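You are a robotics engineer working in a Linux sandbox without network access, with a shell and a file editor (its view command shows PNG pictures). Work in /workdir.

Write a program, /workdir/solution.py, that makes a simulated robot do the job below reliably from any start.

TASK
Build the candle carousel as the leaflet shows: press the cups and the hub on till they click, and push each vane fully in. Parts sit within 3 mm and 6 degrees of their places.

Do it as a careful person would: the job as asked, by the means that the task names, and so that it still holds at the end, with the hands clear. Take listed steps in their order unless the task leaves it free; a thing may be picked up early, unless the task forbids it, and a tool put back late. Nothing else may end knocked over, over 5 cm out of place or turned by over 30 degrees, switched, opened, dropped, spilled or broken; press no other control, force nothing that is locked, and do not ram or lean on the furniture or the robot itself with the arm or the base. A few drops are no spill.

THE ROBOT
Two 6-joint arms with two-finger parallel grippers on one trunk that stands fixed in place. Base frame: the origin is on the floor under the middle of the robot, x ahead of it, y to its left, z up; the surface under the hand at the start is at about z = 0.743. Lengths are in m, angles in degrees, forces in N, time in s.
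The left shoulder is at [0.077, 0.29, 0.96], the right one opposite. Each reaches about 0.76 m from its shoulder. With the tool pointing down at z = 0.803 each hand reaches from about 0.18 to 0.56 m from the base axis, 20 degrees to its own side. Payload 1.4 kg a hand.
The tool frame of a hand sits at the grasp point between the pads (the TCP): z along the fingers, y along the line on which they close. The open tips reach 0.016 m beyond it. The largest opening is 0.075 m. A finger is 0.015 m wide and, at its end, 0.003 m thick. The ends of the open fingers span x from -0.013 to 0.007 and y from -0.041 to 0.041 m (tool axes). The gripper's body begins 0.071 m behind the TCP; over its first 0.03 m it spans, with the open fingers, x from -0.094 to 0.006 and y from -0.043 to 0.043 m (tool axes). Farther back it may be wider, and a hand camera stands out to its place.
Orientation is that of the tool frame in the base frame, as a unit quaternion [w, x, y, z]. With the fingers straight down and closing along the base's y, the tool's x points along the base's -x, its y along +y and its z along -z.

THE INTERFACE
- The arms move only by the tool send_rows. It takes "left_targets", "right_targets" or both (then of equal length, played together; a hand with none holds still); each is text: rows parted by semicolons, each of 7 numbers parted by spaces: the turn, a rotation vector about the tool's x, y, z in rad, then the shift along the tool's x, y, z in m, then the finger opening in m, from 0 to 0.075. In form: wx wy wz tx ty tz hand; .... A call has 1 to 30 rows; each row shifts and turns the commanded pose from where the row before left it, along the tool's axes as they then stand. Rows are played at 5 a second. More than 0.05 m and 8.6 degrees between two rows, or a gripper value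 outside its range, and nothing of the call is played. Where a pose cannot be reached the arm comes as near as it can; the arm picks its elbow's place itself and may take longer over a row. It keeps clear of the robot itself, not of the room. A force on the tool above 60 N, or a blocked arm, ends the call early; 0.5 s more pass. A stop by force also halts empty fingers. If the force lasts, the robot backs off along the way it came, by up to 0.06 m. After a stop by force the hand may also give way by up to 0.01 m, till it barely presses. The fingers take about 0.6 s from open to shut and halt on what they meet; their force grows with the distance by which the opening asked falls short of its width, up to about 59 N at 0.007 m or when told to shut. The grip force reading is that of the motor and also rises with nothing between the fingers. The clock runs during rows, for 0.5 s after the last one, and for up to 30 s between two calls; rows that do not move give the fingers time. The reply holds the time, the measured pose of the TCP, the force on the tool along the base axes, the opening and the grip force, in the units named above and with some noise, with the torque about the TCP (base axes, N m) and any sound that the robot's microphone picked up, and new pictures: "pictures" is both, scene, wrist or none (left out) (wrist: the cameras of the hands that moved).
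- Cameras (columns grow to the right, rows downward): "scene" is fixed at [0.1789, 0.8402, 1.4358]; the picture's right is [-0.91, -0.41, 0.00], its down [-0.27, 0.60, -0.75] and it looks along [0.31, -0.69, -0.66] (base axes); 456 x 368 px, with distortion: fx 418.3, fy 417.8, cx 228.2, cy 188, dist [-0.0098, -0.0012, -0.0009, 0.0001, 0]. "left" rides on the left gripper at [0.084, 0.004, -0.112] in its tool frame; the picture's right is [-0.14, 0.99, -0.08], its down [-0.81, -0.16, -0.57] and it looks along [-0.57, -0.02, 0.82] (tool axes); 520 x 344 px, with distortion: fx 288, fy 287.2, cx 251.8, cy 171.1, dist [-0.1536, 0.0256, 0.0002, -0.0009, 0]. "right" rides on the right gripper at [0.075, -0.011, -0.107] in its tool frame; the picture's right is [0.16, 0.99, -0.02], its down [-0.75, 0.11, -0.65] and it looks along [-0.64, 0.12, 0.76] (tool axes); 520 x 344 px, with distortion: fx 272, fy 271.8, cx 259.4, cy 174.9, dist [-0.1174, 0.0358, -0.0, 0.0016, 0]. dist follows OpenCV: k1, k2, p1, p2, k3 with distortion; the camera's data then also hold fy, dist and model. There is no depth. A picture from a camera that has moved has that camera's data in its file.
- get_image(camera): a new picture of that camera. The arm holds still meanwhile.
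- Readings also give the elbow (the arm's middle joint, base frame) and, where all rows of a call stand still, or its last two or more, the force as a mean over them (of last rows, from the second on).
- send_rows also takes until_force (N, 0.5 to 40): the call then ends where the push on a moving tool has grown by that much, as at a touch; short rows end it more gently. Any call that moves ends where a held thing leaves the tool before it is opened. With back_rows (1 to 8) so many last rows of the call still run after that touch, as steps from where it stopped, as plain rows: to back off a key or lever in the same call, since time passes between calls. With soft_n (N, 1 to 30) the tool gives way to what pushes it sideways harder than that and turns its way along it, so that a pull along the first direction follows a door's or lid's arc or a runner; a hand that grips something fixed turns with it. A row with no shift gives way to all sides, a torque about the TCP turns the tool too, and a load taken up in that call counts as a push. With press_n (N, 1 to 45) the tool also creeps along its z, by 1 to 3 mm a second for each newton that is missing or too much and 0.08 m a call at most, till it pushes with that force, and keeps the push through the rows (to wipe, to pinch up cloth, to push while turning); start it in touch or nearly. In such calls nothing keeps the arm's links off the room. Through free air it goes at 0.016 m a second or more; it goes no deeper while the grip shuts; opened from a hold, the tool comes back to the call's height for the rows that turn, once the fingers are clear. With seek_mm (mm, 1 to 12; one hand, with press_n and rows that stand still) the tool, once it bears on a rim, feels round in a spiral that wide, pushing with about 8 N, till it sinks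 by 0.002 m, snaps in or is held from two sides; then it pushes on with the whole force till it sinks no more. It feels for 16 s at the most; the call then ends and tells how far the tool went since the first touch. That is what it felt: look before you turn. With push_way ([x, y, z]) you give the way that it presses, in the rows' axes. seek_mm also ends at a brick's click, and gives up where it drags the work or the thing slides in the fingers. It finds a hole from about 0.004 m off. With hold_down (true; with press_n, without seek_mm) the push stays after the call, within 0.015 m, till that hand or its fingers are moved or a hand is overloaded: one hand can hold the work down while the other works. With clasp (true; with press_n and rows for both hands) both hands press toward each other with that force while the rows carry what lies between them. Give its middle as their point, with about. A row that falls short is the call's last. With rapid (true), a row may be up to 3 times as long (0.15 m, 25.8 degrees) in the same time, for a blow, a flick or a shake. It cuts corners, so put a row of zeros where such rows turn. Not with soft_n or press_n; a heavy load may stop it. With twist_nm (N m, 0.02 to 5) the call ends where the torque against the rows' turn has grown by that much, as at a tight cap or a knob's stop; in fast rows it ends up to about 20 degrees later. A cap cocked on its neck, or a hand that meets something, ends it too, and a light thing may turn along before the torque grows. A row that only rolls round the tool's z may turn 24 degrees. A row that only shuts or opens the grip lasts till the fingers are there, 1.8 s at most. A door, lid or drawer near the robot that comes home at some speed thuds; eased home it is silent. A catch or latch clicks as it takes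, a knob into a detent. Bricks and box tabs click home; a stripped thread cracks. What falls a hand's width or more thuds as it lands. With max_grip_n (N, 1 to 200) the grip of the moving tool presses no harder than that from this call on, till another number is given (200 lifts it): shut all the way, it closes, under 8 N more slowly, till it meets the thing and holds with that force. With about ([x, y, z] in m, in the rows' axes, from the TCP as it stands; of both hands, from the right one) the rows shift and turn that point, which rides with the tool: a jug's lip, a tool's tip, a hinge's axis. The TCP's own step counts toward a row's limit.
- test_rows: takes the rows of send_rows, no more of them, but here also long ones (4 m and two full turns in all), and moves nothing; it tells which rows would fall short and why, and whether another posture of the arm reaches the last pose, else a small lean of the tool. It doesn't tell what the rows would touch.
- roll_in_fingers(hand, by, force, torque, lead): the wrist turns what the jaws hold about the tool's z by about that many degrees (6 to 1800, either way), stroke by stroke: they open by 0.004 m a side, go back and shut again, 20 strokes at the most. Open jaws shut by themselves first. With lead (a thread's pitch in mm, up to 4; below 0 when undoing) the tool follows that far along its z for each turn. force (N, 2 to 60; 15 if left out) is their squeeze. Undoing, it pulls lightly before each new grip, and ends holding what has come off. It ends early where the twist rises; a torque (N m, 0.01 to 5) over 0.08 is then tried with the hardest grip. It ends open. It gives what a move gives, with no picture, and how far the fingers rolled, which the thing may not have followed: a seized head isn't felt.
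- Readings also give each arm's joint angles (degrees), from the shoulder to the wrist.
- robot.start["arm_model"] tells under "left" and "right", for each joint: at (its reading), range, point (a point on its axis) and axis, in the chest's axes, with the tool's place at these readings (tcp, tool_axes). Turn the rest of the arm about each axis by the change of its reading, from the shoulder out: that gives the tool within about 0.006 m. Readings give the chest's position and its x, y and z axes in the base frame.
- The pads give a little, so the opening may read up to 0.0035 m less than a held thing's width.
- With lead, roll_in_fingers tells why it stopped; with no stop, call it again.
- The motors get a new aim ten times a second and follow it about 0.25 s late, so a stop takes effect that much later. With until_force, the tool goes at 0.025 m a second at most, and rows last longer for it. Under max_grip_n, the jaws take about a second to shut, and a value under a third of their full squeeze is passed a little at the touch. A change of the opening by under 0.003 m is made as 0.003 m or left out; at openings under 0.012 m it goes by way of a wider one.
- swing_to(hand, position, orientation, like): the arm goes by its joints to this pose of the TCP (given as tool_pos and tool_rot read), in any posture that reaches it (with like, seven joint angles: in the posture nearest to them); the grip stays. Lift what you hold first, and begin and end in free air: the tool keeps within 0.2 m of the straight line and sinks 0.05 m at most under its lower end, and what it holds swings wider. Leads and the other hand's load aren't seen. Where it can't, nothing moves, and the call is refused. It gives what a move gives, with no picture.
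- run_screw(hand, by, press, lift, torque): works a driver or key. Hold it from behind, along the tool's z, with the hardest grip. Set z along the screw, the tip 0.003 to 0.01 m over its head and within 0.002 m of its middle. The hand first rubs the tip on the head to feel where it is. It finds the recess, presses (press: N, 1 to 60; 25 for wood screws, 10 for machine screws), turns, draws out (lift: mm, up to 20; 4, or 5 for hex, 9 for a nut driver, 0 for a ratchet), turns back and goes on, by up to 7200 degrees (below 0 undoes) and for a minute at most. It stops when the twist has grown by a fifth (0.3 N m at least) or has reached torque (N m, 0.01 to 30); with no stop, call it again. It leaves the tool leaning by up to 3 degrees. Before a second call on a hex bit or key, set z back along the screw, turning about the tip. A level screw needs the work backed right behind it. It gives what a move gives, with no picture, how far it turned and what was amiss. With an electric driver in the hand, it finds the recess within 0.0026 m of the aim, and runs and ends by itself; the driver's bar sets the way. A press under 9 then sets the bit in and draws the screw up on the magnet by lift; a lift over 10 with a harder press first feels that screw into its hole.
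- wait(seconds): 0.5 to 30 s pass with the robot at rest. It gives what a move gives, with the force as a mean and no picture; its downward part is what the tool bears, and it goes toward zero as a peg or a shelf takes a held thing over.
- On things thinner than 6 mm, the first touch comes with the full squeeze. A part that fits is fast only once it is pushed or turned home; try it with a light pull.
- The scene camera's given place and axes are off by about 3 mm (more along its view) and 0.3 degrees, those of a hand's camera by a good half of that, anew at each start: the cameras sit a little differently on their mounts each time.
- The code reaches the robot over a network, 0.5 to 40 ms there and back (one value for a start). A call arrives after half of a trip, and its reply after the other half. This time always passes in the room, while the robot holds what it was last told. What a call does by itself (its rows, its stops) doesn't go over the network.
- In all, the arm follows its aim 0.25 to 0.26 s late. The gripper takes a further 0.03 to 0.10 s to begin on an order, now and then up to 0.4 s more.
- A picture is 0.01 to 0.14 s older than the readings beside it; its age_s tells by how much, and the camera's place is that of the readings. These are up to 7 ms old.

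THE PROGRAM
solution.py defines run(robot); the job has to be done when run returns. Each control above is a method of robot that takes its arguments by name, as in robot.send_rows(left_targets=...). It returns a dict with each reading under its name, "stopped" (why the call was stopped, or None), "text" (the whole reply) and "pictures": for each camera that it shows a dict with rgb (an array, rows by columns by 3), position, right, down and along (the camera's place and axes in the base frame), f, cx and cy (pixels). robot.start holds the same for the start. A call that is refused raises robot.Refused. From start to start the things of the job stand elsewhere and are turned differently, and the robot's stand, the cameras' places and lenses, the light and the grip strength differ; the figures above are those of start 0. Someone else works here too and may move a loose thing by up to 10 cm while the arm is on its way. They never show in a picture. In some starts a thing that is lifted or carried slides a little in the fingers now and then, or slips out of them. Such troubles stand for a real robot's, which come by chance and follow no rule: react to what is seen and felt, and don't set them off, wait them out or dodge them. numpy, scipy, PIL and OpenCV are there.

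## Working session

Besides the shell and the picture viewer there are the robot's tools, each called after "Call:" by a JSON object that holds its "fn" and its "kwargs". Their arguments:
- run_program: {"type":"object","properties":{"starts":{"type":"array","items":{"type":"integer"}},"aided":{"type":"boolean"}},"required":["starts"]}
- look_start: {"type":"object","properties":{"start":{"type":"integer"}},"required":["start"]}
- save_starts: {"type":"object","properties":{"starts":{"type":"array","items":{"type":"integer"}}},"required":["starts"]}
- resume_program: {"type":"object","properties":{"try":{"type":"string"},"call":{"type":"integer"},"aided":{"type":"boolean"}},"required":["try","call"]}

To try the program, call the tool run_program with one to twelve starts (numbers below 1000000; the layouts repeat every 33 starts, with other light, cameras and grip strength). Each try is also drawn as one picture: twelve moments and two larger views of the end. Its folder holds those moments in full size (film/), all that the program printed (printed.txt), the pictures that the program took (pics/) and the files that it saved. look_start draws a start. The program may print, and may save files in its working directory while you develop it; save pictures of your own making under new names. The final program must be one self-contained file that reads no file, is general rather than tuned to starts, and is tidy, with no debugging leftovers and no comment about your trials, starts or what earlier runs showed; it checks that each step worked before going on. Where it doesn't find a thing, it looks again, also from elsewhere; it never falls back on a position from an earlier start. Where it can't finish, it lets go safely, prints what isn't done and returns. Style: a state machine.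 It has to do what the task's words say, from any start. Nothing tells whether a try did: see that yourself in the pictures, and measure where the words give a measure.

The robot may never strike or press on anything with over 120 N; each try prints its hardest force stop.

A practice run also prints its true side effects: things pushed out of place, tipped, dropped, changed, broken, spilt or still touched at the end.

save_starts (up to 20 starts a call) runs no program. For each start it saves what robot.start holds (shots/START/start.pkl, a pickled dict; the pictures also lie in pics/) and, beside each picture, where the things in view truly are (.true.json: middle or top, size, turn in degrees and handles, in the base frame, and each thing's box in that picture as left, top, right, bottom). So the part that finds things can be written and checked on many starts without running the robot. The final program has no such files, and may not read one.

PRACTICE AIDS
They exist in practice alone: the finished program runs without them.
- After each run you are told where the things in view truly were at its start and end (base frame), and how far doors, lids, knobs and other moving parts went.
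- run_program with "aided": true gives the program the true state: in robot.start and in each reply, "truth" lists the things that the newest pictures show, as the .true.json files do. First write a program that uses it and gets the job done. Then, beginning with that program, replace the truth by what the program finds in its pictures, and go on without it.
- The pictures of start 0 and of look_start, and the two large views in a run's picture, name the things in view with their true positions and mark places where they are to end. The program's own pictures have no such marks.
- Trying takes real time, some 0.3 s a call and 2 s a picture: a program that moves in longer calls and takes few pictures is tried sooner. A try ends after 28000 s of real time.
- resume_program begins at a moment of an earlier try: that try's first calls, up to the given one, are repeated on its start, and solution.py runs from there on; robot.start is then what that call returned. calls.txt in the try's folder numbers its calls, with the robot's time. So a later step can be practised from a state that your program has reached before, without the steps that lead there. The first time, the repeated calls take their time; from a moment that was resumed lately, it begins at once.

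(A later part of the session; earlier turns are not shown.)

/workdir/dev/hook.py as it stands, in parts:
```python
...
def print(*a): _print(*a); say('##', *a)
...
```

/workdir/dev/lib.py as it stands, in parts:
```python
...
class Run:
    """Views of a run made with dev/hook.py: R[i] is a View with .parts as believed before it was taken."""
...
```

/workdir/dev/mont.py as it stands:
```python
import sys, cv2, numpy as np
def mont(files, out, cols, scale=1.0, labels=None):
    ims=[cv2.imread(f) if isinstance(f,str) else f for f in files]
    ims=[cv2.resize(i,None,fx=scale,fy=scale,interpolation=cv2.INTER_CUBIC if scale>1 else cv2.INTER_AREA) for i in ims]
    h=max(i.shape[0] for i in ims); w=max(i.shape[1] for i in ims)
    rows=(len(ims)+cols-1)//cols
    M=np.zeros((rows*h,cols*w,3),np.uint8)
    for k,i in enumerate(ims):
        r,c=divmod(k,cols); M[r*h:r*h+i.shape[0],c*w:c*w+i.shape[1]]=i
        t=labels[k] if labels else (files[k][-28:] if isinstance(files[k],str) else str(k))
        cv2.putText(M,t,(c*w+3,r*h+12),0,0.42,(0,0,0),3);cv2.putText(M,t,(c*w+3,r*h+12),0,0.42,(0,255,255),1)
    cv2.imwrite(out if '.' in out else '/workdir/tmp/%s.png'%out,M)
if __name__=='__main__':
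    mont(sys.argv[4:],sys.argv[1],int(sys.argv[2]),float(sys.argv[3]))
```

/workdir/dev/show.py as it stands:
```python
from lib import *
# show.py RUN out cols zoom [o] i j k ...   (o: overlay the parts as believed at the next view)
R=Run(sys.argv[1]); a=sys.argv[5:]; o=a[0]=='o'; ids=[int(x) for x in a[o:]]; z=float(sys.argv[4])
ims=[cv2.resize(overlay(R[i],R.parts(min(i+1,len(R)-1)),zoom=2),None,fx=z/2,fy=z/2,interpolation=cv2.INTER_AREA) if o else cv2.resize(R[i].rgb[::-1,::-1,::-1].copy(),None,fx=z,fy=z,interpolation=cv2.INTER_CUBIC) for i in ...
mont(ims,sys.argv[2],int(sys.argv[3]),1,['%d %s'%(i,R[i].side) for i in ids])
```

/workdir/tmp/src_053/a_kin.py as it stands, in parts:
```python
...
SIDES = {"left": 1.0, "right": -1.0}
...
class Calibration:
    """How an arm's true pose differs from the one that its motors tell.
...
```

Call:
{"fn": "run_program", "kwargs": {"starts": [107,108,109,110], "aided": true}}

```text
start 107: the program ran to its end; ended at 2009 s after 1490 calls; force stops 0; side effects: none; picture: runs/053_start107/film.png
truly, at the start (base frame, m): carousel foot middle [0.44, 0.045, 0.767], turned -102.0 degrees; carousel spindle middle [0.508, -0.205, 0.831], turned 67.0 degrees; little fir middle [0.304, 0.381, 0.761], turned 173.0 degrees; little fir middle [0.276, 0.265, 0.761], turned 129.0 degrees; little fir middle [0.331, -0.24, 0.761], turned -172.0 degrees; red candle middle [0.266, 0.078, 0.764], turned -101.0 degrees; red candle middle [0.626, -0.057, 0.764], turned -79.0 degrees; red candle middle [0.383, -0.416, 0.764], turned -175.0 degrees; fan vane middle [0.4, 0.44, 0.747], turned -79.0 degrees; fan vane middle [0.464, 0.452, 0.747], turned -79.0 degrees; fan vane middle [0.527, 0.465, 0.747],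 turned -79.0 degrees; fan vane middle [0.428, 0.302, 0.747], turned -79.0 degrees; fan vane middle [0.491, 0.315, 0.747], turned -79.0 degrees; fan vane middle [0.554, 0.327, 0.747], turned -79.0 degrees; candle cup middle [0.581, 0.058, 0.745], turned -135.0 degrees; candle cup middle [0.3, -0.089, 0.745], turned 4.0 degrees
truly, at the end (base frame, m): carousel foot middle [0.405, 0.013, 0.767], turned -124.0 degrees; carousel spindle middle [0.405, 0.013, 0.855], turned -94.0 degrees; little fir middle [0.362, 0.016, 0.794], turned -56.0 degrees; little fir middle [0.429, 0.048, 0.794], turned -133.0 degrees; little fir middle [0.423, -0.025, 0.794], turned 34.0 degrees; red candle middle [0.388, 0.1, 0.796], turned -120.0 degrees; red candle middle [0.318, -0.004, 0.796], turned -53.0 degrees; red candle middle [0.421, -0.073, 0.796], turned 178.0 degrees; red candle middle [0.491, 0.03, 0.796], turned -119.0 degrees; fan vane middle [0.357, -0.031, 0.953], turned -137.0 degrees; fan vane middle [0.39, 0.077, 0.953], turned 103.0 degrees; fan vane middle [0.343, 0.032, 0.953], turned 163.0 degrees; fan vane middle [0.468, -0.006, 0.953], turned -17.0 degrees; fan vane middle [0.42, -0.051, 0.953], turned -77.0 degrees; fan vane middle [0.452, 0.058, 0.953], turned 43.0 degrees; candle cup middle [0.491, 0.03, 0.763], turned -64.0 degrees
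A cup is fitted.
A cup is fitted.
A cup is fitted.
A cup is fitted.
A candle is fitted.
A candle is fitted.
A candle is fitted.
A candle is fitted.
A spindle is fitted.
The fir did not go home; trying again.
A fir is fitted.
The fir did not go home; trying again.
The fir did not go home; trying again.
A fir is fitted.
A fir is fitted.
A hub is fitted.
A vane is fitted.
A vane is fitted.
A vane is fitted.
A vane is fitted.
A vane is fitted.
A vane is fitted.
The carousel is built.

start 108: the program ran to its end; ended at 2012 s after 1521 calls; force stops 0; side effects: none; picture: runs/053_start108/film.png
truly, at the start (base frame, m): carousel foot middle [0.432, -0.005, 0.779], turned -84.0 degrees; carousel spindle middle [0.53, -0.249, 0.842], turned 175.0 degrees; little fir middle [0.287, -0.253, 0.774], turned 8.0 degrees; little fir middle [0.362, 0.246, 0.774], turned 151.0 degrees; little fir middle [0.218, -0.363, 0.774], turned -58.0 degrees; red candle middle [0.257, 0.315, 0.777], turned 89.0 degrees; red candle middle [0.246, -0.06, 0.777], turned 171.0 degrees; red candle middle [0.49, -0.365, 0.777], turned 16.0 degrees; red candle middle [0.41, -0.45, 0.777], turned -53.0 degrees; fan vane middle [0.446, 0.296, 0.761], turned -90.0 degrees; fan vane middle [0.509, 0.295, 0.761], turned -90.0 degrees; fan vane middle [0.572, 0.295, 0.761], turned -90.0 degrees; fan vane middle [0.445, 0.174, 0.761], turned -90.0 degrees; fan vane middle [0.508, 0.174, 0.761], turned -90.0 degrees; fan vane middle [0.571, 0.173, 0.761], turned -90.0 degrees; candle cup middle [0.408, -0.261, 0.758], turned -119.0 degrees
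truly, at the end (base frame, m): carousel foot middle [0.407, -0.102, 0.779], turned -83.0 degrees; carousel spindle middle [0.407, -0.102, 0.865], turned -108.0 degrees; little fir middle [0.368, -0.089, 0.805], turned 59.0 degrees; little fir middle [0.416, -0.142, 0.805], turned -152.0 degrees; little fir middle [0.438, -0.074, 0.805], turned 47.0 degrees; red candle middle [0.475, -0.155, 0.807], turned 36.0 degrees; red candle middle [0.46, -0.035, 0.807], turned -153.0 degrees; red candle middle [0.34, -0.049, 0.808], turned 69.0 degrees; red candle middle [0.355, -0.169, 0.807], turned -1.0 degrees; fan vane middle [0.346, -0.118, 0.96], turned -165.0 degrees; fan vane middle [0.391, -0.163, 0.96], turned -105.0 degrees; fan vane middle [0.362, -0.057, 0.96], turned 135.0 degrees; fan vane middle [0.469, -0.085, 0.96], turned 15.0 degrees; fan vane middle [0.452, -0.146, 0.96], turned -45.0 degrees; fan vane middle [0.424, -0.041, 0.96], turned 75.0 degrees; candle cup middle [0.355, -0.169, 0.775], turned -69.0 degrees
A cup is fitted.
A cup is fitted.
A cup is fitted.
A cup is fitted.
A candle is fitted.
A candle is fitted.
The candle did not go home; trying again.
A candle is fitted.
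A candle is fitted.
The spindle did not go home; trying again.
The spindle did not go home; trying again.
A spindle is fitted.
A fir is fitted.
A fir is fitted.
A fir is fitted.
A hub is fitted.
A vane is fitted.
A vane is fitted.
A vane is fitted.
A vane is fitted.
A vane is fitted.
A vane is fitted.
The carousel is built.

start 109: the program ran to its end; ended at 1802 s after 1114 calls; force stops 0; side effects: none; picture: runs/053_start109/film.png
truly, at the start (base frame, m): carousel foot middle [0.466, 0.093, 0.778], turned -93.0 degrees; carousel spindle middle [0.635, -0.065, 0.844], turned -140.0 degrees; little fir middle [0.332, -0.194, 0.772], turned 155.0 degrees; little fir middle [0.583, -0.27, 0.772], turned -26.0 degrees; little fir middle [0.486, -0.207, 0.772], turned 3.0 degrees; red candle middle [0.389, -0.176, 0.775], turned 64.0 degrees; red candle middle [0.311, 0.365, 0.775], turned 17.0 degrees; red candle middle [0.37, 0.552, 0.775], turned -28.0 degrees; red candle middle [0.269, 0.457, 0.775], turned 41.0 degrees; fan vane middle [0.467, 0.474, 0.758], turned -77.0 degrees; fan vane middle [0.533, 0.489, 0.758], turned -77.0 degrees; fan vane middle [0.601, 0.503, 0.758], turned -76.0 degrees; fan vane middle [0.498, 0.343, 0.758], turned -77.0 degrees; fan vane middle [0.563, 0.358, 0.758], turned -77.0 degrees; fan vane middle [0.629, 0.373, 0.758], turned -77.0 degrees; candle cup middle [0.338, -0.034, 0.755], turned -35.0 degrees
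truly, at the end (base frame, m): carousel foot middle [0.454, 0.071, 0.778], turned -109.0 degrees; carousel spindle middle [0.635, -0.065, 0.844], turned -140.0 degrees; little fir middle [0.332, -0.194, 0.772], turned 155.0 degrees; little fir middle [0.583, -0.27, 0.772], turned -26.0 degrees; little fir middle [0.486, -0.207, 0.772], turned 3.0 degrees; red candle middle [0.389, -0.176, 0.775], turned 64.0 degrees; red candle middle [0.311, 0.365, 0.775], turned 17.0 degrees; red candle middle [0.37, 0.552, 0.775], turned -28.0 degrees; red candle middle [0.269, 0.457, 0.775], turned 41.0 degrees; fan vane middle [0.467, 0.474, 0.758], turned -77.0 degrees; fan vane middle [0.533, 0.489, 0.758], turned -77.0 degrees; fan vane middle [0.601, 0.503, 0.758], turned -76.0 degrees; fan vane middle [0.498, 0.343, 0.758], turned -77.0 degrees; fan vane middle [0.563, 0.358, 0.758], turned -77.0 degrees; fan vane middle [0.629, 0.373, 0.758], turned -77.0 degrees; candle cup middle [0.493, -0.011, 0.774], turned -34.0 degrees
A cup is fitted.
A cup is fitted.
The cup did not go home; trying again.
Setback in 'sight': a candle is not where it was
The cup did not go home; trying again.
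The cup did not go home; trying again.
Setback in 'review': a cup is not where it was
A cup is fitted.
Setback in 'approach': a fir is not where it was
Setback in 'approach': a candle is not where it was
The cup did not go home; trying again.
Setback in 'sight': a fir is not where it was
The cup did not go home; trying again.
Setback in 'sight': a spindle is not where it was
Setback in 'review': a cup is not where it was
The cup did not go home; trying again.
Setback in 'sight': a fir is not where it was
The cup did not go home; trying again.
Setback in 'sight': a fir is not where it was
The cup did not go home; trying again.
Setback in 'sight': a fir is not where it was
Setback in 'review': a cup is not where it was
Not done: 1 x cup not fitted, 4 x candle not fitted, 1 x spindle not fitted, 3 x fir not fitted, 1 x hub not fitted, 6 x vane not fitted.

start 110: the program ran to its end; ended at 717 s after 515 calls; force stops 0; side effects: none; picture: runs/053_start110/film.png
truly, at the start (base frame, m): carousel foot middle [0.483, -0.02, 0.778], turned -83.0 degrees; carousel spindle middle [0.577, -0.378, 0.843], turned -164.0 degrees; little fir middle [0.348, 0.304, 0.772], turned -22.0 degrees; little fir middle [0.453, 0.413, 0.772], turned -4.0 degrees; little fir middle [0.628, -0.077, 0.772], turned -58.0 degrees; red candle middle [0.303, -0.062, 0.775], turned 124.0 degrees; red candle middle [0.322, 0.362, 0.775], turned -152.0 degrees; red candle middle [0.303, -0.259, 0.775], turned -144.0 degrees; red candle middle [0.29, -0.428, 0.775], turned 162.0 degrees; fan vane middle [0.524, 0.321, 0.757], turned -94.0 degrees; fan vane middle [0.583, 0.316, 0.757], turned -94.0 degrees; fan vane middle [0.643, 0.312, 0.757], turned -94.0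 degrees; fan vane middle [0.515, 0.195, 0.757], turned -94.0 degrees; fan vane middle [0.574, 0.19, 0.757], turned -94.0 degrees; fan vane middle [0.634, 0.186, 0.757], turned -94.0 degrees; candle cup middle [0.361, -0.223, 0.756], turned -114.0 degrees
truly, at the end (base frame, m): carousel foot middle [0.432, -0.117, 0.763], turned -62.0 degrees; carousel spindle middle [0.577, -0.378, 0.843], turned -164.0 degrees; little fir middle [0.628, -0.077, 0.772], turned -58.0 degrees; red candle middle [0.303, -0.062, 0.775], turned 124.0 degrees; red candle middle [0.322, 0.362, 0.775], turned -152.0 degrees; red candle middle [0.303, -0.259, 0.775], turned -144.0 degrees; red candle middle [0.29, -0.428, 0.775], turned 162.0 degrees; fan vane middle [0.524, 0.321, 0.757], turned -94.0 degrees; fan vane middle [0.583, 0.316, 0.757], turned -94.0 degrees; fan vane middle [0.643, 0.312, 0.757], turned -94.0 degrees; fan vane middle [0.515, 0.195, 0.757], turned -94.0 degrees; fan vane middle [0.574, 0.19, 0.757], turned -94.0 degrees; fan vane middle [0.634, 0.186, 0.757], turned -94.0 degrees; candle cup middle [0.148, 0.156, 0.062], turned 165.0 degrees; candle cup middle [0.366, -0.497, 0.756], turned -58.0 degrees; candle cup middle [0.333, -0.437, 0.756], turned 9.0 degrees
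The cup did not go home; trying again.
Setback in 'sight': a foot is not where it was
Setback in 'carry': no place for the cup
Setback in 'carry': no place for the cup
Setback in 'carry': no place for the cup
Not done: 4 x cup not fitted, 4 x candle not fitted, 1 x spindle not fitted, 3 x fir not fitted, 1 x hub not fitted, 6 x vane not fitted.
```

```bash
cd /workdir; for r in 107 108; do grep "true vanes\|^  audit\|PRODS" runs/053_start$r/dev.txt | tail -8 | cut -c1-150; done; sed -n 1,75p runs/053_start110/dev.txt | cut -c1-170
```

```text
  audit t1598 c1246 [3.7 7.5 3.  2.2][ 101.8   41.8 -138.2  161.8]
      true vanes t1700  -138:0.7 -18:6.4 42:1.5 102:1.1 162:4.7
  audit t1732 c1343 [2.4 2.2 7.8 6.4 3.5][  42.4 -137.6  -17.6  162.4  102.4]
      true vanes t1828  -136:0.6 -76:6.9 -16:1.1 44:2.2 104:5.9 164:0.9
  audit t1860 c1433 [2.4 2.2 2.3 8.2 8.  2.8][ -15.7  164.3 -135.7  -75.7  104.3   44.3]
choose t1860 c1433 PRODS l44+r-136 l104+r-76 l164+r-16
      true vanes t1929  -137:1.2 -77:2.2 -17:2.2 43:0.9 103:1.2 163:0.4
  audit t1959 c1475 [2.8 1.9 2.2 3.1 3.8 2. ][ -16.  164. -136.  -76.  104.   44.]
  audit t1617 c1275 [6.3 1.9 2.5 2.8][-126.3  173.7  113.7  -66.3]
      true vanes t1718  -175:1.3 -114:1.3 -55:7.1 5:2.9 125:0.6
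  audit t1745 c1372 [1.9 8.1 2.9 2.9 6.3][ 125.6  -54.4 -114.4 -174.4    5.6]
      true vanes t1841  -161:3.1 -101:2.6 -41:1.6 19:6.9 79:3.4 139:1.0
  audit t1867 c1462 [4.  9.5 2.  3.6 1.9 4.2][-160.3   19.7  -40.3 -100.3  139.7   79.7]
choose t1867 c1462 PRODS l140+r-40 l20+r-160 l80+r-100
      true vanes t1938  -165:1.4 -105:1.3 -45:0.7 15:1.6 75:0.7 135:1.5
  audit t1963 c1505 [2.6 3.7 1.9 2.6 2.2 2.3][-164.8   15.2  -44.8 -104.8  135.2   75.2]
  survey t100 c88 parts 20
choose t100 c88 JOB slide right foot [482.5 -19.1 743.4] -> [440.  -80.  743.4] turn 23 pitch 29 cost 0.0
      fit confirm [28] foot 0.72 [-1.6  0.8  0. ] [ 0.   0.  -0.4]
      fit confirm [28, 29] foot 0.76 [-0.  -0.1 -0.1] [0. 0. 0.]
      fit confirm [28, 29, 30] foot 0.78 [-0.3 -0.  -0.2] [0.  0.  0.1]
  approach t128 c100 miss [-0.3  0.7 -0.7]
  grasp t131 c101 width 5.3 of 5.3
  slide t136 c104 
  release t139 c106 
      turn foot -0.0
      fit confirm [31, 32] foot 0.77 [-0.4  0.9  0.1] [-0.   0.  -0.8]
  review t147 c111 
choose t147 c111 JOB carry right cup [ 360.9 -222.9  742.3] -> [ 416.5 -163.   760.5] pitch 29 cost 0.0
      fit confirm [33] cup 0.64 [ 0.3  0.5 -0.5] [ 0.  0. -0.]
      fit confirm [33, 34] cup 0.58 [-0.9  0.5  0.7] [ 0.  0. -0.]
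      fit confirm [33, 34, 35] cup 0.57 [-0.8 -0.3  0.7] [ 0.  0. -0.]
  approach t160 c123 miss [-0.3  0.3  0.1]
  grasp t162 c124 width 22.2 of 22.6
  lift t166 c126 
      fit check_hold [36] cup 0.51 [ 0.8  1.2 -0.5] [ 1.1 -0.  -0.2]
      fit check_hold [36] cup 0.50 [ 0.7  1.2 -0.4] [ 0.6 -1.   0.2]
      fit check_hold [36] cup 0.52 [-0.9  0.6 18.1] [-0.1  2.4 -0.3]
      fit check_hold [36] cup 0.15 [3.8 0.2 2.7] [-2.5  3.1  0.2]
  carry t169 c129 hold [-0.1  0.2  0.8] [-0.7 -0.3  0.8]
      fit check_hold [37, 38] cup 0.56 [ 0.2 -0.2 -0.3] [-0.9 -0.6 -0.1]
      fit check_hold [37, 38] cup 0.57 [ 0.2 -0.2 -0.4] [-1.  -0.6 -0.1]
      fit check_hold [37, 38] cup 0.35 [10.  10.8  8.2] [ 0.3 -2.   0.1]
      fit check_hold [37, 38] cup 0.21 [-2.1 -1.8  7.9] [ 1.8  2.4 -0. ]
      fit sight [37, 38] foot 0.78 [-0.6  1.   0.4] [-0.  -0.   0.1]
  sight t176 c134 rel [ 1.2  0.5 36.7] [-1.1 -0.5 -0.4]
      fit measure [39, 40] foot 0.74 [1.6 1.  0.1] [0.  0.  0.1] cup 0.52 [-0.9  1.1 -0.1] [ 1.6 -0.4 -0.4]
    seen rel [-1.7  0.7 18.5] [ 1.6 -0.4 -0.2]
      fit measure [41, 42] foot 0.74 [-0.4  0.5  0.4] [-0.   0.  -0.3] cup 0.52 [0.4 0.6 0.1] [ 0.5 -0.9 -0.3]
    seen rel [ 1.2 -0.  11.1] [ 0.5 -0.8  0.4]
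      fit measure [43, 44] foot 0.74 [-0.1  0.3  0.1] [ 0.  0. -0.] cup 0.49 [ 0.2 -0.1  0.3] [-0.1 -0.2 -0.2]
    seen rel [ 0.5 -0.4 11.5] [-0.1 -0.2  0. ]
  align t186 c153 rel [ 0.1 -0.   9.7] [-0. -0.  0.]
    sway 6.6 rel [ 0.2 -0.5  4.7] [-0.1 -0.2  0. ]
    rub rel [-0.  -4.9  4.8] [-0.6 -0.  -0.1] rel [-2.2 -3.4  3.9] [-0.5  0.4 -0.3]
    sway 4.7 rel [-2.2 -3.4  3.9] [-0.5  0.4 -0.3]
  insert t207 c162 rel [-1.7 -5.8  4.1] [-0.3  0.5 -0.3]
## The cup did not go home; trying again.
  back_out t211 c163 
      fit likeness [45] foot 0.24 [ 0.2 -1.  -1.3] [-2.5  0.1 -1.3]
      fit likeness [46] foot 0.19 [0.2 0.1 1.5] [-0.4  1.4 -1.1]
      fit likeness [46] candle 0.32 [-0.3  0.1 -0.5] [-0.1 -0.1 -0. ]
      fit likeness [46] cup 0.18 [ 0.1 -0.   0.1] [ 0. -0.  0.]
      fit likeness [46] cup 0.18 [ 0.1 -0.   1.2] [0.6 0.2 0. ]
      fit check_hold [45, 46] cup 0.54 [ 0.8 -0.6 -1. ] [-0.5  1.   0.2]
      fit check_hold [45, 46] cup 0.54 [ 1.  -0.7 -1.1] [-0.6  0.9  0.2]
      fit check_hold [45, 46] cup 0.55 [ 1.1 -0.7 16.7] [-0.8  0.8  0.4]
      fit check_hold [45, 46] cup 0.16 [-2.4 -4.4  5.1] [ 4.7 -5.1 -0.2]
      fit sight [45, 46] foot 0.19 [ 0.7 -0.2 -3.1] [ 0.   0.  -1.6]
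## Setback in 'sight': a foot is not where it was
  recover t225 c172 
      fit likeness [47] foot 0.01 [ 0.1 -0.1  0.1] [-0.3  0.   0. ]
      fit likeness [47] cup 0.19 [ 0.5 -0.7  1.4] [-0.2  0.   0. ]
      fit likeness [48] foot 0.02 [0.  0.9 0.4] [-0.  -0.4  1.3]
      fit likeness [48] cup 0.04 [-0.3 -0.8 -0.3] [ 0.  -0.1 -0. ]
      fit likeness [49] foot 0.11 [-0.3  0.1 -0.4] [-1.1  0.6 -0. ]
      fit likeness [49] cup 0.09 [ 0.5 -0.2  0.6] [-0.1  0.  -0. ]
      fit find_standing [48, 47, 49] foot 0.13 [-3.9  5.6 -2.4] [0. 0. 0.]
      fit find_standing [48, 47, 49] foot 0.16 [-0.5  1.2 -0.4] [ 0.   0.  -0.1]
      fit find_standing [49, 47, 48] foot 0.05 [-1.1 -0.1 -0.4] [0. 0. 0.]
      fit find_standing [49, 47, 48] foot 0.06 [-0.5 -0.6  1.2] [0.  0.  1.8]
      fit likeness [50] foot 0.03 [ 0.5 -0.1 -0.2] [-0.2  0.4  0. ]
      fit likeness [50] cup 0.09 [-0.3  0.1 -0.3] [ 0.1 -0.  -0. ]
      fit likeness [51] foot 0.07 [ 0.4 -0.  -0.6] [-0.7 -0.5 -2.7]
      fit likeness [52] foot 0.01 [0.8 0.1 0.3] [-0.2  0.4 -0. ]
      fit likeness [52] cup 0.13 [0.5 0.2 0.2] [-0.2  0.2  0. ]
      fit find_standing [48, 50, 51, 47, 52, 49] foot 0.13 [ 4.3  3.9 -1.1] [0. 0. 0.]
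      fit find_standing [48, 50, 51, 47, 52, 49] foot 0.18 [2.3 1.5 0.4] [ 0.   0.  -1.5]
      fit find_standing [52, 47, 51, 48] foot 0.07 [-2.8  4.3  3.6] [0. 0. 0.]
      fit find_standing [52, 47, 51, 48] foot 0.07 [-0.2  1.   0.7] [0.  0.  0.9]
      fit find_standing [49, 52, 47, 51, 48] foot 0.05 [ 0.2 -2.1 -0.7] [0. 0. 0.]
```

View /workdir/runs/053_start110/film.png

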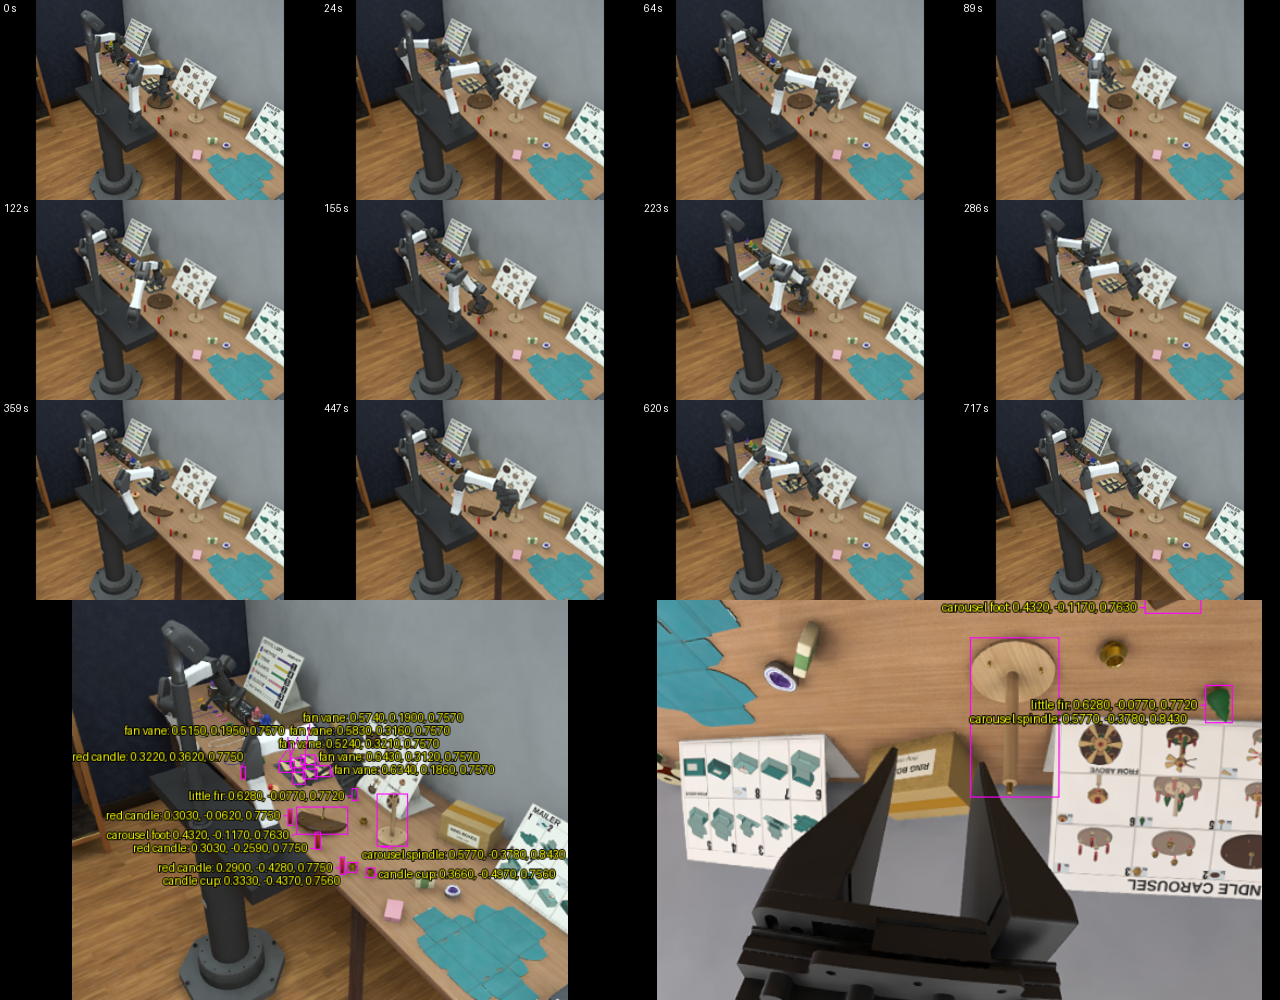

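```bash
cd /workdir/dev && OMP_NUM_THREADS=1 python3 show.py 053_start110 a 3 1 43 44 45 46 47 50; cd ..; grep -h "sway\|  rub\|heard\|^## " runs/053_start109/dev.txt | cut -c1-130 | head -60; for r in 107 108; do grep -h "sway\|  rub\|^## The" runs/053_start$r/dev.txt | cut -c1-130; done
```

```text
    sway 2.5 rel [0.7 0.9 4.1] [ 0.1 -0.2  0. ]
   !! 223.8 {'heard': 'snap'}
## A cup is fitted.
    sway 2.5 rel [-0.3  0.2  5.6] [ 0.2 -0.1  0. ]
   !! 285.7 {'heard': 'snap'}
## A cup is fitted.
    sway 16.2 rel [ 0.6 -0.4  1.7] [-0.  -0.2 -0.1]
    rub rel [-4.3 -2.5  3.2] [ 0.4  0.3 -0.6] rel [-1.7  0.2 -0.3] [ 0.3  0.4 -0.1]
    sway 16.8 rel [-1.7  0.2 -0.3] [ 0.3  0.4 -0.1]
## The cup did not go home; trying again.
## Setback in 'sight': a candle is not where it was
    sway 14.8 rel [ 2.2 -1.4  5.1] [-0.4 -0.5 -0.1]
    rub rel [-4.  -1.6  3.7] [ 0.3  0.4 -0.4] rel [-2.2 -0.7  0.7] [ 0.2  0.3 -0.3]
    sway 15.5 rel [-2.2 -0.7  0.7] [ 0.2  0.3 -0.3]
## The cup did not go home; trying again.
    sway 16.6 rel [ 1.3 -0.8  3.1] [-0.2 -0.2 -0.1]
    rub rel [-3.3 -2.4  2.2] [ 0.3  0.3 -0.5] rel [-1.3  1.6 -3.1] [ 0.4  0.3 -0.1]
    sway 15.7 rel [-1.3  1.6 -3.1] [ 0.4  0.3 -0.1]
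## The cup did not go home; trying again.
## Setback in 'review': a cup is not where it was
    sway 2.7 rel [0.7 0.3 7. ] [ 0.1 -0.3 -0.1]
   !! 703.1 {'heard': 'snap'}
## A cup is fitted.
## Setback in 'approach': a fir is not where it was
## Setback in 'approach': a candle is not where it was
    sway 8.6 rel [0.4 0.2 6.3] [-0.1 -0.2  0.1]
    rub rel [-1.4 -0.5  8.1] [ 0.3  0.1 -0.3] rel [2.  3.1 7. ] [ 0.4 -0.3  0. ]
    sway 10.2 rel [2.  3.1 7. ] [ 0.4 -0.3  0. ]
## The cup did not go home; trying again.
## Setback in 'sight': a fir is not where it was
    sway 16.9 rel [ 2.1 -0.5  3. ] [-0.2 -0.6  0. ]
    rub rel [-4.7 -1.1  1.7] [ 0.5  0.7 -0.1] rel [-0.1  1.  -1.6] [ 0.3  0.1 -0. ]
    sway 15.0 rel [-0.1  1.  -1.6] [ 0.3  0.1 -0. ]
## The cup did not go home; trying again.
## Setback in 'sight': a spindle is not where it was
## Setback in 'review': a cup is not where it was
    sway 16.6 rel [ 1.9 -0.4  4. ] [-0.1 -0.4  0.1]
    rub rel [-2.9 -1.2  4.6] [ 0.1  0.4 -0.2] rel [-1.8  1.8 -1.1] [ 0.2  0.5 -0. ]
    sway 16.4 rel [-1.8  1.8 -1.1] [ 0.2  0.5 -0. ]
## The cup did not go home; trying again.
## Setback in 'sight': a fir is not where it was
    sway 16.3 rel [0.8 0.3 1.6] [-0.  -0.2 -0. ]
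    rub rel [-6.  -1.5  0.7] [ 0.4  0.7 -0.2] rel [-1.6  1.2 -3.5] [0.4 0.3 0.2]
    sway 15.2 rel [-1.6  1.2 -3.5] [0.4 0.3 0.2]
## The cup did not go home; trying again.
## Setback in 'sight': a fir is not where it was
    sway 15.3 rel [ 1.5 -0.2  2. ] [-0.2 -0.2  0.1]
    rub rel [-2.3 -2.9  4.2] [ 0.4  0.3 -0.4] rel [-4.4  1.8 -2.9] [ 0.6  0.9 -0.3]
    sway 15.9 rel [-4.4  1.8 -2.9] [ 0.6  0.9 -0.3]
## The cup did not go home; trying again.
## Setback in 'sight': a fir is not where it was
## Setback in 'review': a cup is not where it was
## Not done: 1 x cup not fitted, 4 x candle not fitted, 1 x spindle not fitted, 3 x fir not fitted, 1 x hub not fitted, 6 x vane n
    sway 2.3 rel [-0.4  0.1  6.3] [-0.3 -0.   0. ]
    sway 2.2 rel [0.4 0.8 6.1] [ 0.2 -0.2  0.1]
    sway 2.6 rel [0.9 0.3 6. ] [ 0.2 -0.2 -0. ]
    sway 1.9 rel [-0.3 -0.3  6.9] [-0.1 -0.4 -0.1]
    rub rel [ 1.5  2.6 11.3] [ 0.6 -0.3  0.1] rel [-1.7 -2.4  8.4] [-0.4  0.4 -0.2]
    rub rel [7.  0.2 8.9] [ 0.2 -1.4 -0.8] rel [-2.1 -2.   4. ] [-0.5  0.9  0.1]
## The fir did not go home; trying again.
    rub rel [3.  1.4 8.4] [ 0.2 -0.9  0.5] rel [-2.3 -0.2  4.8] [ 0.   0.4 -0.2]
## The fir did not go home; trying again.
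    rub rel [4.6 1.8 9.6] [ 0.  -1.4  0.6] rel [-1.6  0.8  6.1] [ 0.1  0.8 -0.3]
## The fir did not go home; trying again.
    rub rel [19.9  0.1 -0.3] [ 0.5 -1.  -1.1] rel [11.8 -2.1  0.9] [-0.3  1.5  0.3]
## The carousel is built.
    sway 2.6 rel [ 0.9 -0.4  4.8] [-0.5 -0.3  0.1]
    sway 2.3 rel [ 0.7 -0.5  6.9] [ 0.1 -0.2 -0.1]
    sway 2.9 rel [1.2 0.2 6. ] [ 0.1 -0.4 -0.1]
    sway 2.3 rel [0.4 0.3 7.2] [ 0.  -0.2 -0. ]
    rub rel [ 1.3 -1.9 12.9] [-0.2 -0.2  0. ] rel [-0.7  0.8 11.7] [0.1 0.5 0.4]
## The candle did not go home; trying again.
    rub rel [ 1.  -0.4 11.6] [-0.2 -0.2  0.1] rel [-1.6  1.8  6.9] [0.6 0.5 0.2]
    rub rel [ 1.4 -0.1 11.1] [ 0.2 -0.6  0. ] rel [-2.  -1.3  7.2] [-0.1  0.5 -0. ]
## The spindle did not go home; trying again.
    rub rel [ 2.1 -0.3 47.1] [ 0.2 -0.3  0.1] rel [-1.5  0.4 43.5] [0.3 0.6 0.3]
## The spindle did not go home; trying again.
    rub rel [-0.3 -1.6  8. ] [-0.3 -0.3 -0.1] rel [-3.3  3.4  0.8] [1.1 0.8 0.1]
    rub rel [19.3  0.3 -0.5] [0.2 0.  0.3] rel [11.7  0.9 -0.5] [-0.2  1.6 -0.6]
    rub rel [18.6 -0.4 -0.6] [ 0.4 -0.1 -0.2] rel [12.  -0.5  5.9] [-0.3  1.7 -0.1]
    rub rel [15.6  0.2 -0.1] [ 0.3 -0.4  0.5] rel [8.3 0.6 4.4] [-0.5  1.5 -0.9]
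## The carousel is built.
```

View /workdir/tmp/a.png

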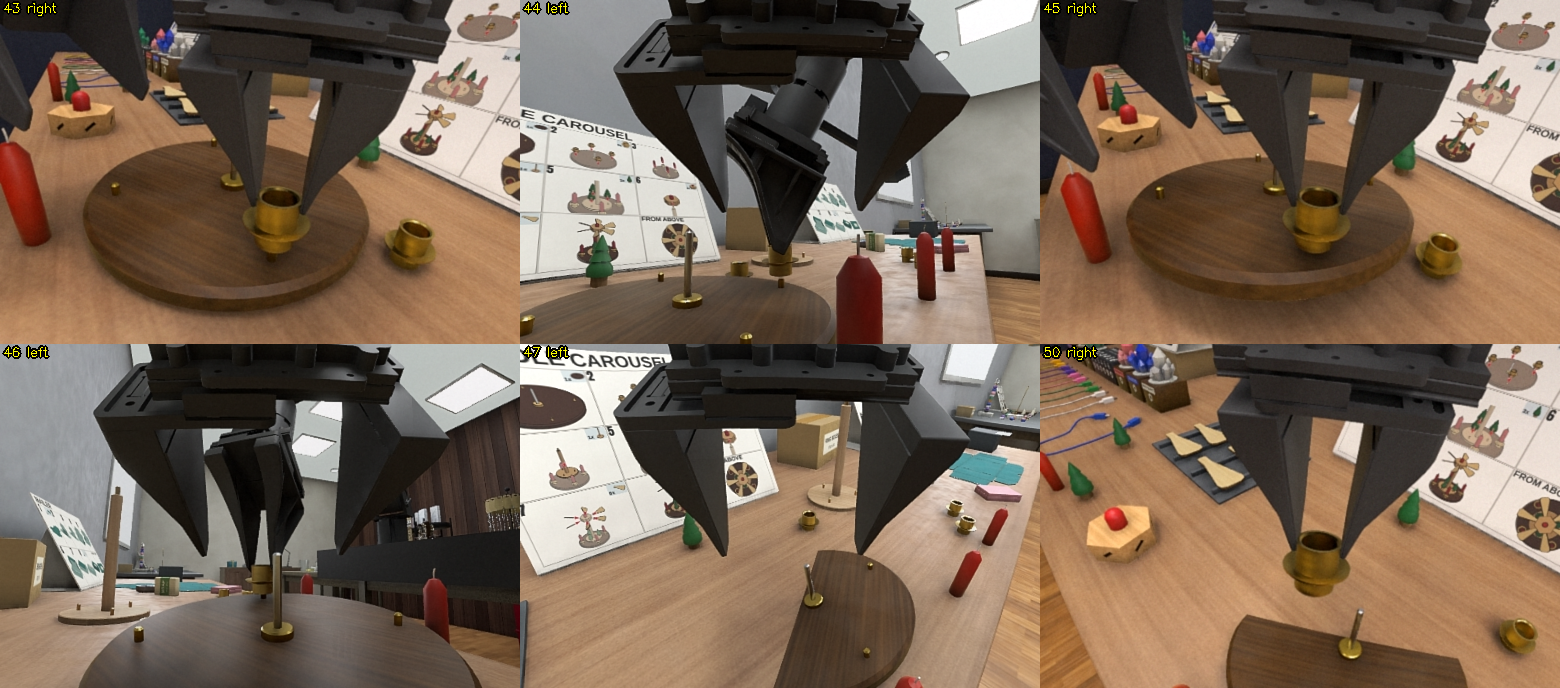

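```bash
cd /workdir && grep -n "JOB" runs/053_start109/dev.txt | cut -c1-150; awk '/JOB/{n++} n==5' runs/053_start109/dev.txt | grep -v check_hold | head -50 | cut -c1-170
```

```text
2:choose t103 c88 JOB slide left foot [466.6  95.  741.3] -> [450.   70.  741.3] turn -28 pitch 29 cost 0.0
14:choose t153 c112 JOB carry left cup [ 431.  -103.8  741. ] -> [418.3 155.2 758.6] pitch 29 cost 0.0
62:choose t231 c176 JOB carry left cup [312.9  45.4 739.9] -> [370.9  36.5 760.1] pitch 21 cost 0.1
102:choose t292 c229 JOB carry left cup [339.  -32.9 740.4] -> [492.2  -7.8 760.7] pitch 13 cost 0.2
232:choose t629 c458 JOB carry right cup [329.3 -70.6 740.8] -> [493.4 -11.3 760.9] pitch 13 cost 0.2
272:choose t710 c516 JOB carry left cup [ 387.7 -131.6  741.8] -> [534.1 112.9 761. ] pitch 21 cost 0.1
284:choose t778 c549 JOB carry left cup [ 395.  -132.4  741.6] -> [534.1 112.9 761. ] pitch 21 cost 0.3
302:choose t904 c604 JOB carry left cup [ 387.6 -131.4  741.2] -> [534.1 112.9 761. ] pitch 29 cost 0.1
405:choose t1298 c834 JOB carry left cup [331.7 -93.4 740.8] -> [534.  109.  759.7] pitch 13 cost 0.3
493:choose t1574 c991 JOB carry left cup [ 331.7 -102.8  737.4] -> [533.9 109.  760.4] pitch 13 cost 0.3
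choose t629 c458 JOB carry right cup [329.3 -70.6 740.8] -> [493.4 -11.3 760.9] pitch 13 cost 0.2
      fit confirm [109] cup 0.66 [ 0.2  1.3 -0.2] [0. 0. 0.]
      fit confirm [109, 110] cup 0.66 [ 0.1  0.1 -0.5] [0. 0. 0.]
      fit confirm [109, 110, 111] cup 0.65 [ 0.3 -0.2 -0.2] [0. 0. 0.]
  approach t651 c471 miss [0.8 0.2 0.4]
  grasp t653 c472 width 23.2 of 23.1
  lift t656 c474 
  carry t662 c477 hold [-1.2  0.7  0.2] [-0.6 -0.9  0.1]
      fit sight [113, 114] foot 0.78 [-0.6  3.  -0.4] [-0.  -0.   0.1]
  sight t671 c482 rel [-3.5 -4.6 40.8] [ 0.5  1.8 -0.4]
      fit measure [115, 116] foot 0.79 [ 0.3  0.3 -0.2] [ 0.  -0.   0.2] cup 0.56 [-0.7  1.   0.9] [0.8 0.5 0.3]
    seen rel [-3.3 -0.4 15.7] [ 0.5  0.8 -0. ]
      fit measure [117, 118] foot 0.75 [-0.2  0.2 -0.2] [-0.  0.  0.] cup 0.53 [0.2 0.3 0.2] [-0.1 -0.   0.1]
    seen rel [ 0.6  0.7 13.8] [-0.  -0.   0.2]
  align t680 c497 rel [-0.1 -0.6  9.4] [-0.2 -0.   0. ]
    sway 2.7 rel [0.7 0.3 7. ] [ 0.1 -0.3 -0.1]
  insert t686 c501 rel [0.3 0.2 7.1] [ 0.5  0.2 -0.3]
  lower t687 c502 rel [0.3 0.2 7.3] [ 0.1 -0.2 -0.2]
      push 5 0.0 left 6.2 [-0.9 -0.5  4. ]
      push 5 0.1 left 5.7 [2.9 0.6 4.9]
      push 5 0.0 left 5.8 [2.  0.9 5.4]
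      push 12 0.0 left 3.5 [ 1.8  1.7 10.2]
      push 12 0.3 left 2.5 [-2.7 -1.5 10.5]
      push 12 0.0 left 2.5 [ 0.8 -0.8 10.2]
   !! 703.1 {'heard': 'snap'}
      push 20 0.0 left -3.1 [ 1.1  1.  16.7]
  press t705 c512 rel [-1.1  0.7  0.5] [ 0.3  0.2 -0. ]
  release t709 c514 
      fit measure [119] foot 0.76 [-1.3 -0.6  0.2] [-0.  0. -0.] cup 0.69 [ 0.6  1.  -0.1] [ 0.1 -1.1  0.5]
    seen rel [ 1.9  1.6 -0.2] [ 0.1 -1.1  0.6]
## A cup is fitted.
  inspect t710 c516 
```

```bash
cd /workdir && sed -n 102,140p runs/053_start109/dev.txt | cut -c1-170; sed -n 272,283p runs/053_start109/dev.txt | cut -c1-170; cd dev; python3 - <<'E'
from lib import *
for r in (107,108,109,110):
    R=Run('053_start%d'%r)
    for k in SIDES: print(r,k,((R.cals[k].values-Calibration.USUAL)/Calibration.SPREAD).round(1)[[0,1,4,5]].ravel())
E
```

```text
choose t292 c229 JOB carry left cup [339.  -32.9 740.4] -> [492.2  -7.8 760.7] pitch 13 cost 0.2
      fit confirm [57] cup 0.71 [0.4 0.2 0.1] [0. 0. 0.]
      fit confirm [57, 58] cup 0.71 [-0.2  0.1 -0.5] [0. 0. 0.]
      fit confirm [57, 58, 59] cup 0.71 [-0.1  0.2  0. ] [0. 0. 0.]
  approach t302 c242 miss [ 0.3 -0.7  0.9]
  grasp t305 c243 width 22.8 of 23.1
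  lift t308 c245 
      fit check_hold [60] cup 0.67 [-0.4  0.9  1.1] [-1.3 -1.3 -0.1]
      fit check_hold [60] cup 0.59 [0.5 0.6 1. ] [-3.  -5.6  0.4]
      fit check_hold [60] cup 0.68 [ 1.2 -0.9 15.3] [-0.6 -1.1 -0.2]
      fit check_hold [60] cup 0.12 [ 1.6 -1.5  0.1] [ 1.4  1.3 -0.1]
  carry t312 c248 hold [ 0.9  1.  -2.5] [-0.1 -1.6 -0. ]
      fit likeness [61] foot 0.04 [ 0.1  0.4 -0.2] [ 0.5 -0.1 -0. ]
      fit likeness [61] spindle 0.21 [-0.2  0.2  0.3] [ 0.6  1.5 -0.1]
      fit likeness [61] candle 0.16 [ 0.4 -1.   1. ] [-0.4 -0.4  0. ]
      fit likeness [61] fir 0.03 [-0.2  0.1 -0.2] [-0.   0.2  0. ]
      fit likeness [61] fir 0.04 [ 0.4  0.3 -0.6] [-0.   0.1  0. ]
      fit likeness [61] cup 0.12 [-1.5  0.9 -0.7] [0.2 0.5 0. ]
      fit check_hold [61, 62] cup 0.46 [ 0.4 -0.6 -1.5] [ 0.4  0.4 -0.4]
      fit check_hold [61, 62] cup 0.45 [ 0.5 -0.7 -1.7] [ 0.4  0.5 -0.3]
      fit check_hold [61, 62] cup 0.42 [ 3.3 -4.4 10.1] [2.3 0.7 0.2]
      fit check_hold [61, 62] cup 0.18 [ 5.5 -7.3 15.6] [-1.9 -2.7 -0.2]
      fit sight [61, 62] foot 0.72 [-0.4 -0.9  0.2] [-0.  0.  0.]
  sight t320 c253 rel [-0.5  0.9 39.6] [ 0.4  0.2 -0.5]
      fit measure [63, 64] foot 0.61 [-0.  -0.2 -0. ] [-0.  0.  0.] cup 0.46 [ 0.  -1.  -0.4] [-0.1  0.3 -0.1]
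    seen rel [ 0.2 -0.2 19.9] [ 0.1  0.1 -0.1]
      fit measure [65, 66] foot 0.65 [ 0.6 -1.3 -0.2] [-0.  0. -0.] cup 0.43 [-0.5  0.4 -0. ] [-0.1  0.1 -0.2]
    seen rel [-0.8  1.8 13.8] [0. 0. 0.]
      fit measure [67, 68] foot 0.63 [-0.7  0.2  0.3] [0.  0.  0.1] cup 0.40 [ 0.8 -0.9 -0.8] [-0.3  0.2 -0.1]
    seen rel [ 0.8 -0.4 10.4] [ 0.   0.3 -0. ]
      fit measure [69, 70] foot 0.64 [-0.2  0.2 -0.2] [ 0. -0.  0.] cup 0.40 [ 0.3 -0.5 -0.1] [-0.4  0.5 -0.1]
    seen rel [ 0.5 -0.2 11.1] [-0.2  0.6 -0.1]
  align t337 c283 rel [0.4 0.1 9.7] [ 0.  -0.1  0.1]
    sway 16.2 rel [ 0.6 -0.4  1.7] [-0.  -0.2 -0.1]
    rub rel [-4.3 -2.5  3.2] [ 0.4  0.3 -0.6] rel [-1.7  0.2 -0.3] [ 0.3  0.4 -0.1]
    sway 16.8 rel [-1.7  0.2 -0.3] [ 0.3  0.4 -0.1]
  insert t358 c292 rel [-6.3 -0.9 -2. ] [ 0.6  0.8 -0.6]
## The cup did not go home; trying again.
  back_out t362 c293 
choose t710 c516 JOB carry left cup [ 387.7 -131.6  741.8] -> [534.1 112.9 761. ] pitch 21 cost 0.1
      fit likeness [120] fir 0.24 [ 2.3  1.  -0.5] [ 0.2  0.8 -0. ]
      fit likeness [120] candle 0.05 [-0.5 -0.6 -0.1] [-0.4 -0.1 -0. ]
      fit confirm [120] cup 0.73 [ 6.1 -0.7  0.3] [0. 0. 0.]
      fit likeness [121] fir 0.14 [1.6 0.1 1. ] [ 0.7  1.5 -0. ]
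      fit likeness [121] candle 0.03 [ 0.8  0.2 -0. ] [-0.1  0.7 -0. ]
      fit confirm [120, 121] cup 0.74 [ 1.1 -0.1 -0.5] [0. 0. 0.]
## Setback in 'approach': a fir is not where it was
  recover t729 c526 
      fit likeness [123] cup 0.19 [-1.3 -0.7 -0.9] [-0.1  0.  -0. ]
      fit likeness [126] cup 0.18 [-0.9 -0.5 -0.6] [-0.1 -0.2  0.1]
  search t778 c549 parts 20
107 left [-0.3 -0.  -0.2 -0.5  0.2  0.7  0.   0.8  0.  -0.3  0.   0.  -0.1  0.1 -0.2  0.2 -0.4 -0.2 -0.1  0.6 -0.6 -1.2  0.3  0.4]
107 right [ 0.2 -0.8 -0.5  0.2  0.3  0.8  0.   0.9 -0.7 -0.4 -0.1  0.   0.1 -0.1  0.2 -0.1  0.4 -0.   0.9 -0.1 -1.2 -0.4 -0.6 -0.4]
108 left [ 0.8 -0.1  0.3 -0.1 -0.8  0.9  0.   0.5 -0.1 -0.1 -0.9  0.1  0.3 -0.3 -0.1  0.1 -0.3  0.5  0.4  0.   0.7  0.2 -1.1 -1.1]
108 right [-0.1 -0.6 -0.7  0.3 -0.2 -0.6  0.   0.9 -0.  -0.   0.2 -0.  -0.3  0.3  0.1 -0.1  0.3  0.3  0.8  0.4 -0.5  0.6  0.7  0.3]
109 left [-0.4 -0.5  0.4  1.5  0.6  0.3  0.   0.4  1.   0.5 -0.6  0.1  0.1  0.2  0.3  1.9  1.  -0.   1.7  0.5 -1.2 -0.8  0.2 -0. ]
109 right [ 0.5 -0.3  0.2 -0.3 -0.2 -0.1  0.   0.4 -0.3 -0.  -0.4  0.  -0.1 -0.2 -0.3 -2.1 -1.   0.2  0.8  1.   0.   0.3  0.8  0.3]
110 left [ 1.4 -0.   0.8 -1.2 -1.  -0.6  0.   0.1  0.4 -0.8 -0.4 -0.1  0.2 -0.4  0.3  1.1  0.5  0.8  1.5  1.4  1.1  0.3 -0.  -0.4]
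110 right [-0.6  0.1  0.5  0.6  0.8 -1.2  0.  -0.1 -0.2 -1.  -0.3  0.  -0.2  0.4 -0.3 -1.2 -0.5 -0.2  1.2  0.8 -1.4 -0.   0.6  0.2]
```

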